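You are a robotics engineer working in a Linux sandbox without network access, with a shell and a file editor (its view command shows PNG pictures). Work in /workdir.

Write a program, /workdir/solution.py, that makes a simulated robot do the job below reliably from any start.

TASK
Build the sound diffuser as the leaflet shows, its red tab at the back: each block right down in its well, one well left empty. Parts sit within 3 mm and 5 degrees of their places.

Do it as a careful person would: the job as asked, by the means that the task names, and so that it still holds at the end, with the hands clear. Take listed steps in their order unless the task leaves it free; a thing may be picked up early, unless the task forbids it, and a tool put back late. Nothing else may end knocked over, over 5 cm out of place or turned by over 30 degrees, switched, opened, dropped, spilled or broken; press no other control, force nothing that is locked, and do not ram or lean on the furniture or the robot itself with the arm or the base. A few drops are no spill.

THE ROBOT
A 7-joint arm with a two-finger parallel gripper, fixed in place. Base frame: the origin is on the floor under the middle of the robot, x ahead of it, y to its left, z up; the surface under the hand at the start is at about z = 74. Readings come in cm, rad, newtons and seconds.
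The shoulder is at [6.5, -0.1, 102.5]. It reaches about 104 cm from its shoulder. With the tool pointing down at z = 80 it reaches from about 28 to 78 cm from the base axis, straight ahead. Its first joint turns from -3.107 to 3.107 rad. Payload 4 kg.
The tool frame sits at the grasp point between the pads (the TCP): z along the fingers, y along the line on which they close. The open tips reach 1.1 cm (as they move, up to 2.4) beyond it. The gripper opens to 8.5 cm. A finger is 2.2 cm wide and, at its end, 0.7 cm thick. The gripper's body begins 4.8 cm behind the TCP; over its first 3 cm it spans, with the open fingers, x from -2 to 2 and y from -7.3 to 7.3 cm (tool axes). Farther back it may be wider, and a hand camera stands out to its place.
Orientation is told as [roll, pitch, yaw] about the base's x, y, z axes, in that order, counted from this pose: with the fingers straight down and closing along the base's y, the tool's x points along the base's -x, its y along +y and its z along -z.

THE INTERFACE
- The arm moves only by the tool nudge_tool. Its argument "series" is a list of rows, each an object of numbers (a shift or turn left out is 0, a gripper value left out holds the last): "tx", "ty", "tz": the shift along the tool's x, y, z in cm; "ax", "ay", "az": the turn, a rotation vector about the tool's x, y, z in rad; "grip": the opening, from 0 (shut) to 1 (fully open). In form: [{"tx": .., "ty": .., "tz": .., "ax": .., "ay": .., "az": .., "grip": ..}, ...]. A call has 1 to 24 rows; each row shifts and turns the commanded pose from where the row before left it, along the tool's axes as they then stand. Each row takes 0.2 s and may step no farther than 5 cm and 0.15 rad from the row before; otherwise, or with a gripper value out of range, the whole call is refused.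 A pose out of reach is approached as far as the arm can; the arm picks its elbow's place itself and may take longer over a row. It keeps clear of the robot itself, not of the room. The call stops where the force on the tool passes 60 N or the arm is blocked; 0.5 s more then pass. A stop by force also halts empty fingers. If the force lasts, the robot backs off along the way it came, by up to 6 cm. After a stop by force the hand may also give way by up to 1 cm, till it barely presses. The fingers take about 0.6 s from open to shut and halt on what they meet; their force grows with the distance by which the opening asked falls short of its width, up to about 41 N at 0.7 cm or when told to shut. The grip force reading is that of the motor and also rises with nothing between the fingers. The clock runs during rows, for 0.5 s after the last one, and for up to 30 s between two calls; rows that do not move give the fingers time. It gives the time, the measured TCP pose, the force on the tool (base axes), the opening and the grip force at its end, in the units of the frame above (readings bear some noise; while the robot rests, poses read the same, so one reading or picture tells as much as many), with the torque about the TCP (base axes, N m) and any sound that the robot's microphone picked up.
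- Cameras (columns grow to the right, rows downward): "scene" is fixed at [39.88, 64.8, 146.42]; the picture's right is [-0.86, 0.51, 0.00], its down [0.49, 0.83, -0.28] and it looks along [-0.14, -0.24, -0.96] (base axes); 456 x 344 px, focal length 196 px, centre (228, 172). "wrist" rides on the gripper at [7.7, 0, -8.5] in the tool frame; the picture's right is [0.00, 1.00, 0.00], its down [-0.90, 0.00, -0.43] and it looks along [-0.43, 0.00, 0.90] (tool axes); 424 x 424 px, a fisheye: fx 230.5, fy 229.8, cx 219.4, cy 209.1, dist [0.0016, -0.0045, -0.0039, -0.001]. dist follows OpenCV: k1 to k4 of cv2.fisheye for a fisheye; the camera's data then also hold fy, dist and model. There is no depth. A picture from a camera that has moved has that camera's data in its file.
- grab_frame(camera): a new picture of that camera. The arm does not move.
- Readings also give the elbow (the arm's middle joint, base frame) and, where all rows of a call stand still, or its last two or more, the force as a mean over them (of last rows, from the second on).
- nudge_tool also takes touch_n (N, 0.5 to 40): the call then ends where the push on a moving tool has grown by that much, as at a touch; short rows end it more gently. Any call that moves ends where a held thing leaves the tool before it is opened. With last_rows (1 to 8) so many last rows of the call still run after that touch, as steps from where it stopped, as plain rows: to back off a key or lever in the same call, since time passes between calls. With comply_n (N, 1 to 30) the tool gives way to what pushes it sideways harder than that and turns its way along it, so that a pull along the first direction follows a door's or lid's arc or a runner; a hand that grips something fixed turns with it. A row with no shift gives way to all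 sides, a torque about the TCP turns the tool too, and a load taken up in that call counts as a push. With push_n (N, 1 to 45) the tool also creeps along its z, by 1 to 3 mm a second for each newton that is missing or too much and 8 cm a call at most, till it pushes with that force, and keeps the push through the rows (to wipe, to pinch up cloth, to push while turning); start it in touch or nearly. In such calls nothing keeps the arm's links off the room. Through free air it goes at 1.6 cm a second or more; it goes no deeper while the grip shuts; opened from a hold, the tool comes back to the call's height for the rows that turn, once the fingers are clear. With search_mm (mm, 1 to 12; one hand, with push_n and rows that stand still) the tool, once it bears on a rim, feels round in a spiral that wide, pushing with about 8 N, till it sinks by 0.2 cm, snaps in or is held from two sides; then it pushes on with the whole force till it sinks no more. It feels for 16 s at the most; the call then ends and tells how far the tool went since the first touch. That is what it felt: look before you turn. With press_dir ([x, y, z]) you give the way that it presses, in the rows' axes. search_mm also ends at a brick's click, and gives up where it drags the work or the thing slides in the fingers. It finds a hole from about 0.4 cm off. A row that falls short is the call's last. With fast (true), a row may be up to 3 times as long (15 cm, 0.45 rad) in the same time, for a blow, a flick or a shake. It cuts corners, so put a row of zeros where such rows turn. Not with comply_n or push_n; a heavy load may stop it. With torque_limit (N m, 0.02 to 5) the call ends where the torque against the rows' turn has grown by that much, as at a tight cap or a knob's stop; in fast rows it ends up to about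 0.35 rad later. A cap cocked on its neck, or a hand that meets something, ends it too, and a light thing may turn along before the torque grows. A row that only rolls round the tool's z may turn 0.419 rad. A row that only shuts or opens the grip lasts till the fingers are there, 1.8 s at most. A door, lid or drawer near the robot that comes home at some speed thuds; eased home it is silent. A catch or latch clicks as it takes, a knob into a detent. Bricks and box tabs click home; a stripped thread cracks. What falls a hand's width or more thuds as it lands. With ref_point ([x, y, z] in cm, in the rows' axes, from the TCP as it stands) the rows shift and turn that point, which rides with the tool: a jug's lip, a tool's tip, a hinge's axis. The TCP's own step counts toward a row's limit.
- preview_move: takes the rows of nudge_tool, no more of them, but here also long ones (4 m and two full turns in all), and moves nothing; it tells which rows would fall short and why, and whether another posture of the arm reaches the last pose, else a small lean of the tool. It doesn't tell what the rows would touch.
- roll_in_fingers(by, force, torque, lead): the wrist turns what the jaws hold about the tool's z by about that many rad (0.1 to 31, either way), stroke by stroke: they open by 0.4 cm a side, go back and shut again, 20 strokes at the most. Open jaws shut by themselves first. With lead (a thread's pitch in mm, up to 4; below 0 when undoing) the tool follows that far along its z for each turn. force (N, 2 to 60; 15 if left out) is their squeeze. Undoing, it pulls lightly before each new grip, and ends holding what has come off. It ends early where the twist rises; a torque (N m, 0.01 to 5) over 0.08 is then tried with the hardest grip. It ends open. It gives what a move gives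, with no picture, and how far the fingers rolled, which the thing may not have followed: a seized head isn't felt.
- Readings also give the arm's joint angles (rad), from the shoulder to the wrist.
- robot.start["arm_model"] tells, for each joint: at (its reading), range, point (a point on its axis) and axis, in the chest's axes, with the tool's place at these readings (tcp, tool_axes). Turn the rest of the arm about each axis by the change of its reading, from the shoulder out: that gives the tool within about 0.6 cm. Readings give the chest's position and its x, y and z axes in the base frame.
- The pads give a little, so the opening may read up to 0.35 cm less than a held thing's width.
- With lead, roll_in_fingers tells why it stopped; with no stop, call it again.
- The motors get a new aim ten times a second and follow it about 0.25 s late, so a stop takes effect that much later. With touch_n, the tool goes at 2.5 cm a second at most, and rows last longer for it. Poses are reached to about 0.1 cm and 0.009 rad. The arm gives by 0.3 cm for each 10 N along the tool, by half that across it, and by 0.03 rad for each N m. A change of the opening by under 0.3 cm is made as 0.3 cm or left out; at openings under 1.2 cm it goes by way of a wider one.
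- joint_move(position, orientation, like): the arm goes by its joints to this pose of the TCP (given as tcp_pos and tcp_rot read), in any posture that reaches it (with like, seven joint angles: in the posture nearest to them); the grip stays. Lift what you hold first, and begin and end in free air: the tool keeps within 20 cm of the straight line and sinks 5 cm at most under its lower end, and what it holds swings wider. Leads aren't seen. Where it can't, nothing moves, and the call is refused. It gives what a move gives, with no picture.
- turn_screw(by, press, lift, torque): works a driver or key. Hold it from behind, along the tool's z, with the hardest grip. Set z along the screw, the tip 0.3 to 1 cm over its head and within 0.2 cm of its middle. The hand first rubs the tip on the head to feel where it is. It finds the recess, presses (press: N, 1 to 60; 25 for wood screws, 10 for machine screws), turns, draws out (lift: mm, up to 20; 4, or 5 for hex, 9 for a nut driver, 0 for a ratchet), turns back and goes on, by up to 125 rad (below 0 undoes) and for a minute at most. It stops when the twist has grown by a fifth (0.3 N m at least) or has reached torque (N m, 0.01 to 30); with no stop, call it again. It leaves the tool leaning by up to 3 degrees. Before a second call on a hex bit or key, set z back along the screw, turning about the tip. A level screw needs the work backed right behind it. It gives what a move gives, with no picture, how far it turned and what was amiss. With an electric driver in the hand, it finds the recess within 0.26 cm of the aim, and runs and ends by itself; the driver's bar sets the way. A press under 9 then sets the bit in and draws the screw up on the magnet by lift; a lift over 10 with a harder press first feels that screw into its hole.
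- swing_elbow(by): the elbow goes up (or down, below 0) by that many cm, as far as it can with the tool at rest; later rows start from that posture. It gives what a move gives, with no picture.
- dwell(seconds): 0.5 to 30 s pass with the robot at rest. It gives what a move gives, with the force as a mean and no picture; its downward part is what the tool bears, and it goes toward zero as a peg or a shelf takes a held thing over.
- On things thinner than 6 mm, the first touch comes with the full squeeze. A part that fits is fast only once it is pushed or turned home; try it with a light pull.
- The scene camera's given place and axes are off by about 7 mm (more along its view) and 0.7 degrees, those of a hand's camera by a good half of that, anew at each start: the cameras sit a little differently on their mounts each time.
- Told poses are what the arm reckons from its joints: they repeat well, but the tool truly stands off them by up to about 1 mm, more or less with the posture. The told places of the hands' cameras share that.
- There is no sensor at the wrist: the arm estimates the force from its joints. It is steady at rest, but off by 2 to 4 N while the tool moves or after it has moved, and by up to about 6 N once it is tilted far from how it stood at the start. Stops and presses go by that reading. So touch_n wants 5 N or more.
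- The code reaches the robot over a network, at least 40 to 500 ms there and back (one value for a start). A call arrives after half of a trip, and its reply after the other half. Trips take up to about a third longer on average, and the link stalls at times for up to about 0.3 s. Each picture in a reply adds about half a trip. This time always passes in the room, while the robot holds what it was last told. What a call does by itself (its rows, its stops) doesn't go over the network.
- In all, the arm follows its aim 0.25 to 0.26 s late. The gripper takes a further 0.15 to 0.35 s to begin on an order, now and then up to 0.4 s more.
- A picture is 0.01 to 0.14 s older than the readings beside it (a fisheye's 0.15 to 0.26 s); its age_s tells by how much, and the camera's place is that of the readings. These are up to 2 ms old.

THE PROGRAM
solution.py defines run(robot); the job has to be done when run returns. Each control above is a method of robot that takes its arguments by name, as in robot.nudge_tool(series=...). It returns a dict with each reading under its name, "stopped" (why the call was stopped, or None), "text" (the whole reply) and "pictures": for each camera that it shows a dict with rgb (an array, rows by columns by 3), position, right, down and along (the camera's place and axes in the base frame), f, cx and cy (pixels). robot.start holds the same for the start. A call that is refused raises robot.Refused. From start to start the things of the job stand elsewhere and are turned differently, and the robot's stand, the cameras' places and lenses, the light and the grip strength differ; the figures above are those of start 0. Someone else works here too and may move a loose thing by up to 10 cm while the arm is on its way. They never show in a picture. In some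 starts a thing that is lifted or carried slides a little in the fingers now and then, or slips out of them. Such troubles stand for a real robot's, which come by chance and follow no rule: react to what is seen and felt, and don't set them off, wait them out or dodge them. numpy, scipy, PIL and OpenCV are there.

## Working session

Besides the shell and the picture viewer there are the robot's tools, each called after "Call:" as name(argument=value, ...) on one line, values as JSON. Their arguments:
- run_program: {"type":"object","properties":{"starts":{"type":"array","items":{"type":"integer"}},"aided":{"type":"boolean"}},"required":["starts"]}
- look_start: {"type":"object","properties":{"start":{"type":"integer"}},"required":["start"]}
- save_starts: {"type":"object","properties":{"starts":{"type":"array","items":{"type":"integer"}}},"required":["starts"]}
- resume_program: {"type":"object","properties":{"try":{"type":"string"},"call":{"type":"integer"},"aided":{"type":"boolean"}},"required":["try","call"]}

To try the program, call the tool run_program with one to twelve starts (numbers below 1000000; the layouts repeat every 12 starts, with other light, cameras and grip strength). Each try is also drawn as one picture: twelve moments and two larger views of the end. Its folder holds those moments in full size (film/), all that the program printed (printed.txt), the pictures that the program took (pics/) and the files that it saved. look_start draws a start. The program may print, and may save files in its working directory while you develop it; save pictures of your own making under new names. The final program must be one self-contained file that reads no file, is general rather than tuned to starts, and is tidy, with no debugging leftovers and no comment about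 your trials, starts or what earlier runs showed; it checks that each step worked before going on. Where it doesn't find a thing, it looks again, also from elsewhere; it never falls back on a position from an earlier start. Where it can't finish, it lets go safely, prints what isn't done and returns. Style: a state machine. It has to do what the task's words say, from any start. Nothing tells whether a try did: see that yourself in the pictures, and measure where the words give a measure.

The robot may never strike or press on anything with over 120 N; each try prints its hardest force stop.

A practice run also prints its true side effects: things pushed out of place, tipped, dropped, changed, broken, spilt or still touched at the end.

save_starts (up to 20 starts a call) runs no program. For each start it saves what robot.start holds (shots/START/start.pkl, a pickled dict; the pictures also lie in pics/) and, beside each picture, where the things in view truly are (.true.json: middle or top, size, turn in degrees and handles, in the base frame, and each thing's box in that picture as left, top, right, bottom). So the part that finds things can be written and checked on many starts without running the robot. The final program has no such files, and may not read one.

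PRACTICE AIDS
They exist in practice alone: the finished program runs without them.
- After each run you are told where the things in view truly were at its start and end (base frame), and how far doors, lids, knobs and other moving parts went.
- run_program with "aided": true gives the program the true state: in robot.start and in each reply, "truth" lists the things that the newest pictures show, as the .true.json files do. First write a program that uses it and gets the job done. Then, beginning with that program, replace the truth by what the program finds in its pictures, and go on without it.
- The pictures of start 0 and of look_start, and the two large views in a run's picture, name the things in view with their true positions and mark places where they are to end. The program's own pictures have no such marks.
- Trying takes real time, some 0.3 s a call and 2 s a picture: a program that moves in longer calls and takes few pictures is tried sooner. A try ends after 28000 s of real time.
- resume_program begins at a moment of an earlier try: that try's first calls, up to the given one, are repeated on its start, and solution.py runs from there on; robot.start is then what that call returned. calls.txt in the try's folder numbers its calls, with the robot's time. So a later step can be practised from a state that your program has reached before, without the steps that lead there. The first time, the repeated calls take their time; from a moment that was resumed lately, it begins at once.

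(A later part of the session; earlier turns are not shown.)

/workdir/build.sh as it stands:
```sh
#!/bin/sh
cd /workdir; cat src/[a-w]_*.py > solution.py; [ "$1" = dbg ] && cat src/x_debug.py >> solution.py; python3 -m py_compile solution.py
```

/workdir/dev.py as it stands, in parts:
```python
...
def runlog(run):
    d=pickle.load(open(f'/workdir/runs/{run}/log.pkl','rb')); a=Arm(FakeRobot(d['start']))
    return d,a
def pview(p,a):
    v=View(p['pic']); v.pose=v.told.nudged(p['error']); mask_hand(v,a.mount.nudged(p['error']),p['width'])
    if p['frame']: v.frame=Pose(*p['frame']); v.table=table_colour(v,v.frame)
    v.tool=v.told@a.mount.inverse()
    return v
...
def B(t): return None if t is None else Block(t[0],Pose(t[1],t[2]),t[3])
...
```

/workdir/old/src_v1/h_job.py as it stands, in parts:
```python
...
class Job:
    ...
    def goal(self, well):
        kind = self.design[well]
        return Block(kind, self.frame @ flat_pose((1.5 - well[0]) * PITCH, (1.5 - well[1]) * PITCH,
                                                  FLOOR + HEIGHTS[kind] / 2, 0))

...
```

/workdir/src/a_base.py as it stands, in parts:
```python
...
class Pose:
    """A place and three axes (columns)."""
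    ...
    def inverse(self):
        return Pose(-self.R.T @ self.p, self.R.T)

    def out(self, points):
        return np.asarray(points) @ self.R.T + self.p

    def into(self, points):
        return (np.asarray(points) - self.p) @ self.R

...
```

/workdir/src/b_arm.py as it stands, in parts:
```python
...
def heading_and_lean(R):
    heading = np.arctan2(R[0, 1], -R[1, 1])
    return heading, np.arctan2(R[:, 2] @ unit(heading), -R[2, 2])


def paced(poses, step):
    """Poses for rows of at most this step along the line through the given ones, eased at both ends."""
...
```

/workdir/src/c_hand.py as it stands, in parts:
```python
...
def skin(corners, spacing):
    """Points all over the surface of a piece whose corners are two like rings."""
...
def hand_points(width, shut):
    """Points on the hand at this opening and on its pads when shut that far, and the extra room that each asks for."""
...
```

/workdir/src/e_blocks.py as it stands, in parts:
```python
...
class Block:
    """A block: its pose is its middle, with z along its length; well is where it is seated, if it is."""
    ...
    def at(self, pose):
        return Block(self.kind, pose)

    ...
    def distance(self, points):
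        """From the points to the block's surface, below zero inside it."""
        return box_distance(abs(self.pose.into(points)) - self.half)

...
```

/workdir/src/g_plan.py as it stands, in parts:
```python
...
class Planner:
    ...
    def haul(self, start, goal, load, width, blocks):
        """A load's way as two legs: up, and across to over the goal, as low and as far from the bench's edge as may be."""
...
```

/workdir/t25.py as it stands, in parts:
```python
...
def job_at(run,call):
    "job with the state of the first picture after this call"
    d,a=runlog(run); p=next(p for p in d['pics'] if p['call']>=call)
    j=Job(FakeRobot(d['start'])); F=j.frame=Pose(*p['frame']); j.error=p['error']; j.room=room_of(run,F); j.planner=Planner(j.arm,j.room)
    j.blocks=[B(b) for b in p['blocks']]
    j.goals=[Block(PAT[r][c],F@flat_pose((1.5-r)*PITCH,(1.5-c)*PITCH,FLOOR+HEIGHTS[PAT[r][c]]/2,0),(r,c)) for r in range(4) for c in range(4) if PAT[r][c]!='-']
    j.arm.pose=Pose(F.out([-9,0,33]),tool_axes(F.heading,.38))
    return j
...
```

View /workdir/v/events5.png

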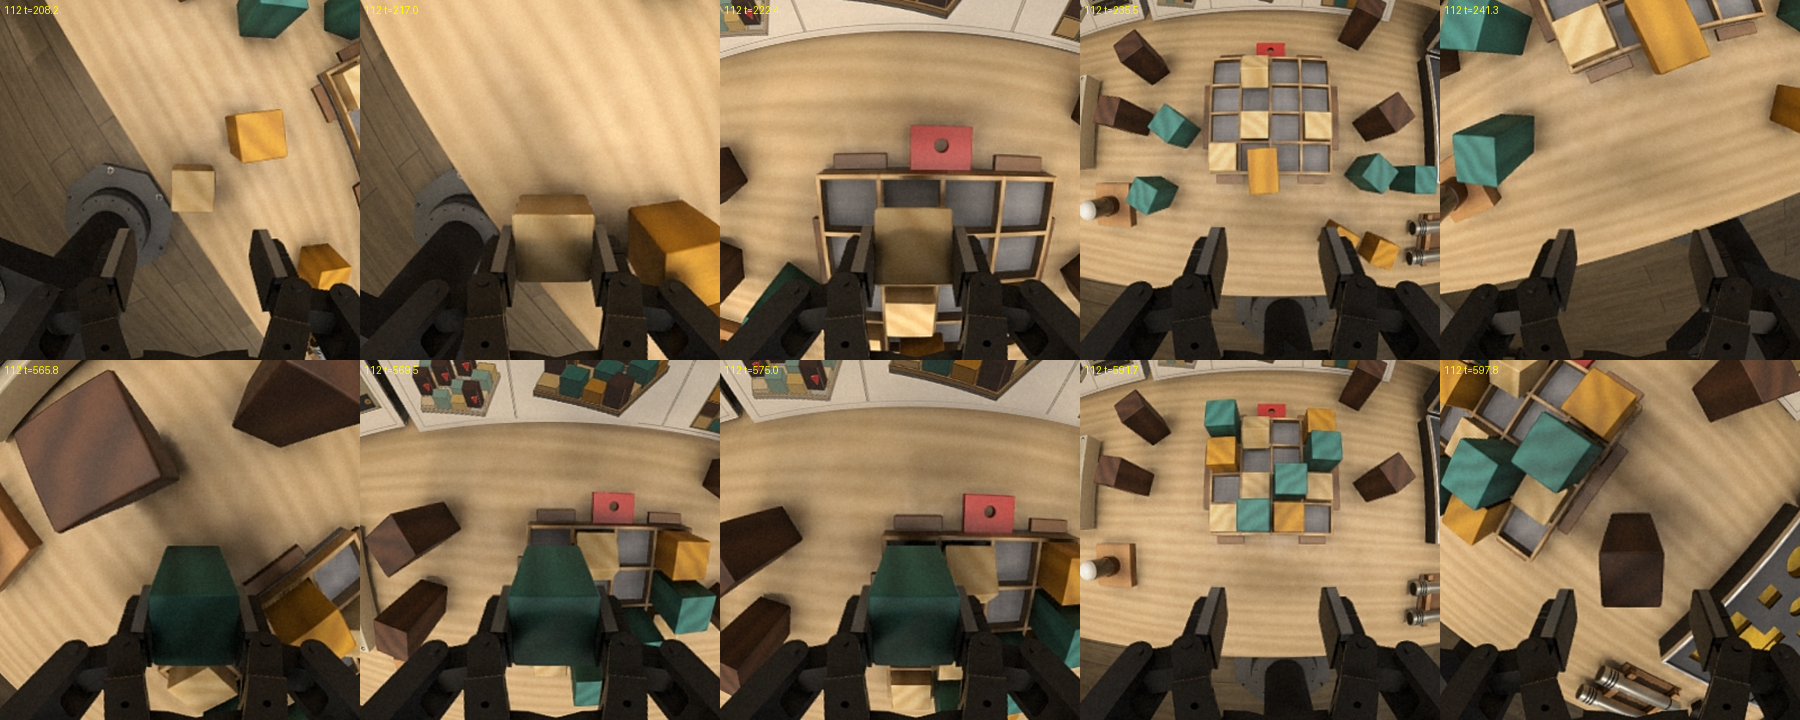

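```bash
cd /workdir; cat > t38.py <<'E'
from t25 import *
d,a=runlog('017_start16')
p=[p for p in d['pics'] if p['state']=='grasp' and p['held'][0]=='cream'][-1]
j=job_at('017_start16',p['call']); v=pview(p,a); tool=v.tool
held=Block(p['held'][0],Pose(*p['held'][1:3])); me=min(j.blocks,key=lambda b:np.linalg.norm(b.pose.p-tool.out(held.pose.p)))
others=j.others(me); goal=B(p['goal']); seat=goal.pose@held.pose.inverse(); print(me.pose.p,goal.well,np.degrees([heading_and_lean(q.R) for q in(tool,seat)]))
o=min((b for b in others if b.kind=='orange'),key=lambda b:np.linalg.norm(b.pose.p-me.pose.p)); print('orange',o.pose.p,o.top)
for SAG in (0.,1.):
    import dev; dev.SAG=SAG
    legs=j.planner.haul(tool,seat,held,3.8,others); P=[q for leg in legs for q in paced(leg,2.0)]
    print('SAG',SAG,len(P))
    for q in P[:12]:
        l=held.at(q@held.pose); h,e=hand_points(3.8,3.8)
        print(' ',j.frame.into(l.pose.p),'bottom %.1f'%(l.bottom-j.room.table),'load gap %.1f'%o.distance(skin(l.corners,.5)).min(),'hand gap %.1f'%(o.distance(q.out(h))-e).min())
print(j.frame.into(o.pose.p))
E
python3 t38.py; sed -n '/^100\|^1[0-9][0-9] /p' runs/022_start112/calls.txt | awk '$2>205 && $2<236' | cut -c1-100 | tr '\n' ';'; ls runs/022_start112/film
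```

```text
[21.88 39.24 75.76] (0, 1) [[101.53   9.9 ]
 [ 44.94   9.91]]
orange [25.79 45.33 76.96] 79.8617607086381
SAG 0.0 22
  [-25.55   5.7    2.61] bottom 0.9 load gap 2.0 hand gap 2.1
  [-25.55   5.7    3.51] bottom 1.8 load gap 2.0 hand gap 2.2
  [-25.54   4.69   3.51] bottom 1.8 load gap 2.3 hand gap 3.0
  [-24.9    2.79   3.51] bottom 1.8 load gap 3.3 hand gap 4.4
  [-23.46   1.37   3.51] bottom 1.8 load gap 3.2 hand gap 4.1
  [-21.64   0.5    3.51] bottom 1.8 load gap 2.9 hand gap 3.3
  [-19.7   -0.02   3.51] bottom 1.8 load gap 2.7 hand gap 2.9
  [-17.72  -0.31   3.51] bottom 1.8 load gap 2.6 hand gap 2.3
  [-15.81  -0.44   3.78] bottom 2.1 load gap 3.5 hand gap 1.9
  [-14.3   -0.47   5.05] bottom 3.3 load gap 4.1 hand gap 2.9
  [-12.62  -0.44   5.78] bottom 4.1 load gap 4.7 hand gap 4.0
  [-10.68  -0.35   6.16] bottom 4.5 load gap 5.8 hand gap 5.5
SAG 1.0 23
  [-25.55   5.7    2.61] bottom 0.9 load gap 2.0 hand gap 2.1
  [-25.55   5.7    3.51] bottom 1.8 load gap 2.0 hand gap 2.2
  [-25.54   4.73   3.51] bottom 1.8 load gap 2.2 hand gap 2.9
  [-24.95   2.88   3.51] bottom 1.8 load gap 3.3 hand gap 4.3
  [-23.6    1.47   3.51] bottom 1.8 load gap 3.3 hand gap 4.2
  [-21.87   0.58   3.51] bottom 1.8 load gap 2.9 hand gap 3.4
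  [-20.     0.04   3.51] bottom 1.8 load gap 2.7 hand gap 3.0
  [-18.16  -0.26   3.74] bottom 2.0 load gap 2.5 hand gap 2.5
  [-16.42  -0.41   4.29] bottom 2.6 load gap 3.2 hand gap 2.2
  [-14.63  -0.47   4.71] bottom 3.0 load gap 4.0 hand gap 2.7
  [-13.16  -0.46   5.78] bottom 4.1 load gap 4.5 hand gap 3.7
  [-11.48  -0.4    6.4 ] bottom 4.7 load gap 5.3 hand gap 5.0
[-18.43   7.26   2.9 ]
100 208.1 s nudge_tool;101 208.2 s grab_frame;102 212.1 s nudge_tool;103 214.9 s nudge_tool;104 216.9 s nudge_tool;105 217.0 s grab_frame;106 222.3 s nudge_tool;107 222.4 s grab_frame;108 223.6 s nudge_tool;109 228.8 s nudge_tool;110 230.2 s nudge_tool;111 232.0 s nudge_tool;112 235.4 s nudge_tool;113 235.5 s grab_frame;00_0s.png
01_36s.png
02_95s.png
03_119s.png
04_191s.png
05_278s.png
06_393s.png
07_540s.png
08_753s.png
09_883s.png
10_1033s.png
11_1148s.png
```

```bash
cd /workdir; cat > solution.py <<'E'
import numpy as np
from scipy.spatial.transform import Rotation as Ro
def run(robot):
    def R(r): return Ro.from_euler('xyz',r['tcp_rot']).as_matrix()*[-1,1,-1]
    def rows(r,d,n): return [dict(zip(('tx','ty','tz'),map(float,np.array(d)@R(r))))]*n
    def show():
        o=robot.grab_frame(camera='scene'); print([(t['centre'],t['tilt']) for t in o['truth'] if t['size'][2]==5.8])
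    r=robot.nudge_tool(series=rows(robot.start,[0,0,2],8)); print(r['time_s'],r['tcp_pos']); show()
    r=robot.nudge_tool(series=rows(r,[1.6,1.4,0],14)); print(r['time_s'],r['tcp_pos']); show()
E
```

```text
(no output)
```

Call:
resume_program(try="022_start112", call=105, aided=true)

```text
start 112: the program ran to its end; ended at 223 s after 4 calls; force stops 0; side effects: wj block is still touched; picture: runs/023_start112/film.png
truly, at the start (base frame, cm): diffuser block middle [47.7, 37.6, 78.1], turned 97.0 degrees; diffuser block middle [33.8, 41.4, 75.7], turned -78.0 degrees; diffuser block middle [63.7, 54.0, 79.3], turned 111.0 degrees; diffuser block middle [38.1, 33.7, 76.9], turned -74.0 degrees; diffuser block middle [25.9, 45.4, 76.9], turned 23.0 degrees; diffuser block middle [53.9, 41.9, 79.3], turned 83.0 degrees; diffuser block middle [52.2, 32.1, 78.1], turned -45.0 degrees; diffuser block middle [36.8, 72.7, 79.3], turned 167.0 degrees; diffuser block middle [30.5, 32.5, 75.7], turned 140.0 degrees; diffuser block middle [33.2, 61.0, 78.1], turned 97.0 degrees; diffuser block middle [22.0, 39.2, 75.7], turned 12.0 degrees; diffuser block middle [18.0, 49.0, 75.7], turned -160.0 degrees; diffuser block middle [24.2, 56.9, 78.1], turned 107.0 degrees; diffuser block middle [41.4, 27.7, 76.9], turned -156.0 degrees; diffuser block middle [29.0, 67.9, 79.3], turned -58.0 degrees; blown valve middle [16.5, 61.7, 79.4], turned -45.0 degrees
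truly, at the end (base frame, cm): diffuser block middle [47.7, 37.6, 78.1], turned 97.0 degrees; diffuser block middle [34.9, 53.3, 76.6], turned -135.0 degrees; diffuser block middle [63.7, 54.0, 79.3], turned 111.0 degrees; diffuser block middle [38.1, 33.7, 76.9], turned -74.0 degrees; diffuser block middle [28.6, 40.2, 76.9], turned 21.0 degrees; diffuser block middle [53.9, 41.9, 79.3], turned 83.0 degrees; diffuser block middle [52.2, 32.1, 78.1], turned -45.0 degrees; diffuser block middle [36.8, 72.7, 79.3], turned 167.0 degrees; diffuser block middle [41.0, 53.4, 76.6], turned 135.0 degrees; diffuser block middle [33.2, 61.0, 78.1], turned 97.0 degrees; diffuser block middle [44.4, 58.8, 91.6], turned 13.0 degrees; diffuser block middle [47.1, 47.3, 76.6], turned -45.0 degrees; diffuser block middle [24.2, 56.9, 78.1], turned 107.0 degrees; diffuser block middle [41.4, 27.7, 76.9], turned -156.0 degrees; diffuser block middle [29.0, 67.9, 79.3], turned -58.0 degrees; diffuser frame middle [45.2, 54.5, 75.1], turned -45.0 degrees
219.3 [22.1, 38.73, 94.14]
[([38.1, 33.7, 76.9], 0), ([28.6, 40.2, 76.9], 0), ([41.4, 27.7, 76.9], 0)]
222.8 [44.47, 58.36, 94.11]
[([38.1, 33.7, 76.9], 0), ([28.6, 40.2, 76.9], 0), ([41.4, 27.7, 76.9], 0)]
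```

```bash
cd /workdir; ./build.sh; cmp solution.py runs/022_start112/solution.py && echo "restored: same as tested"
```

```text
restored: same as tested
```

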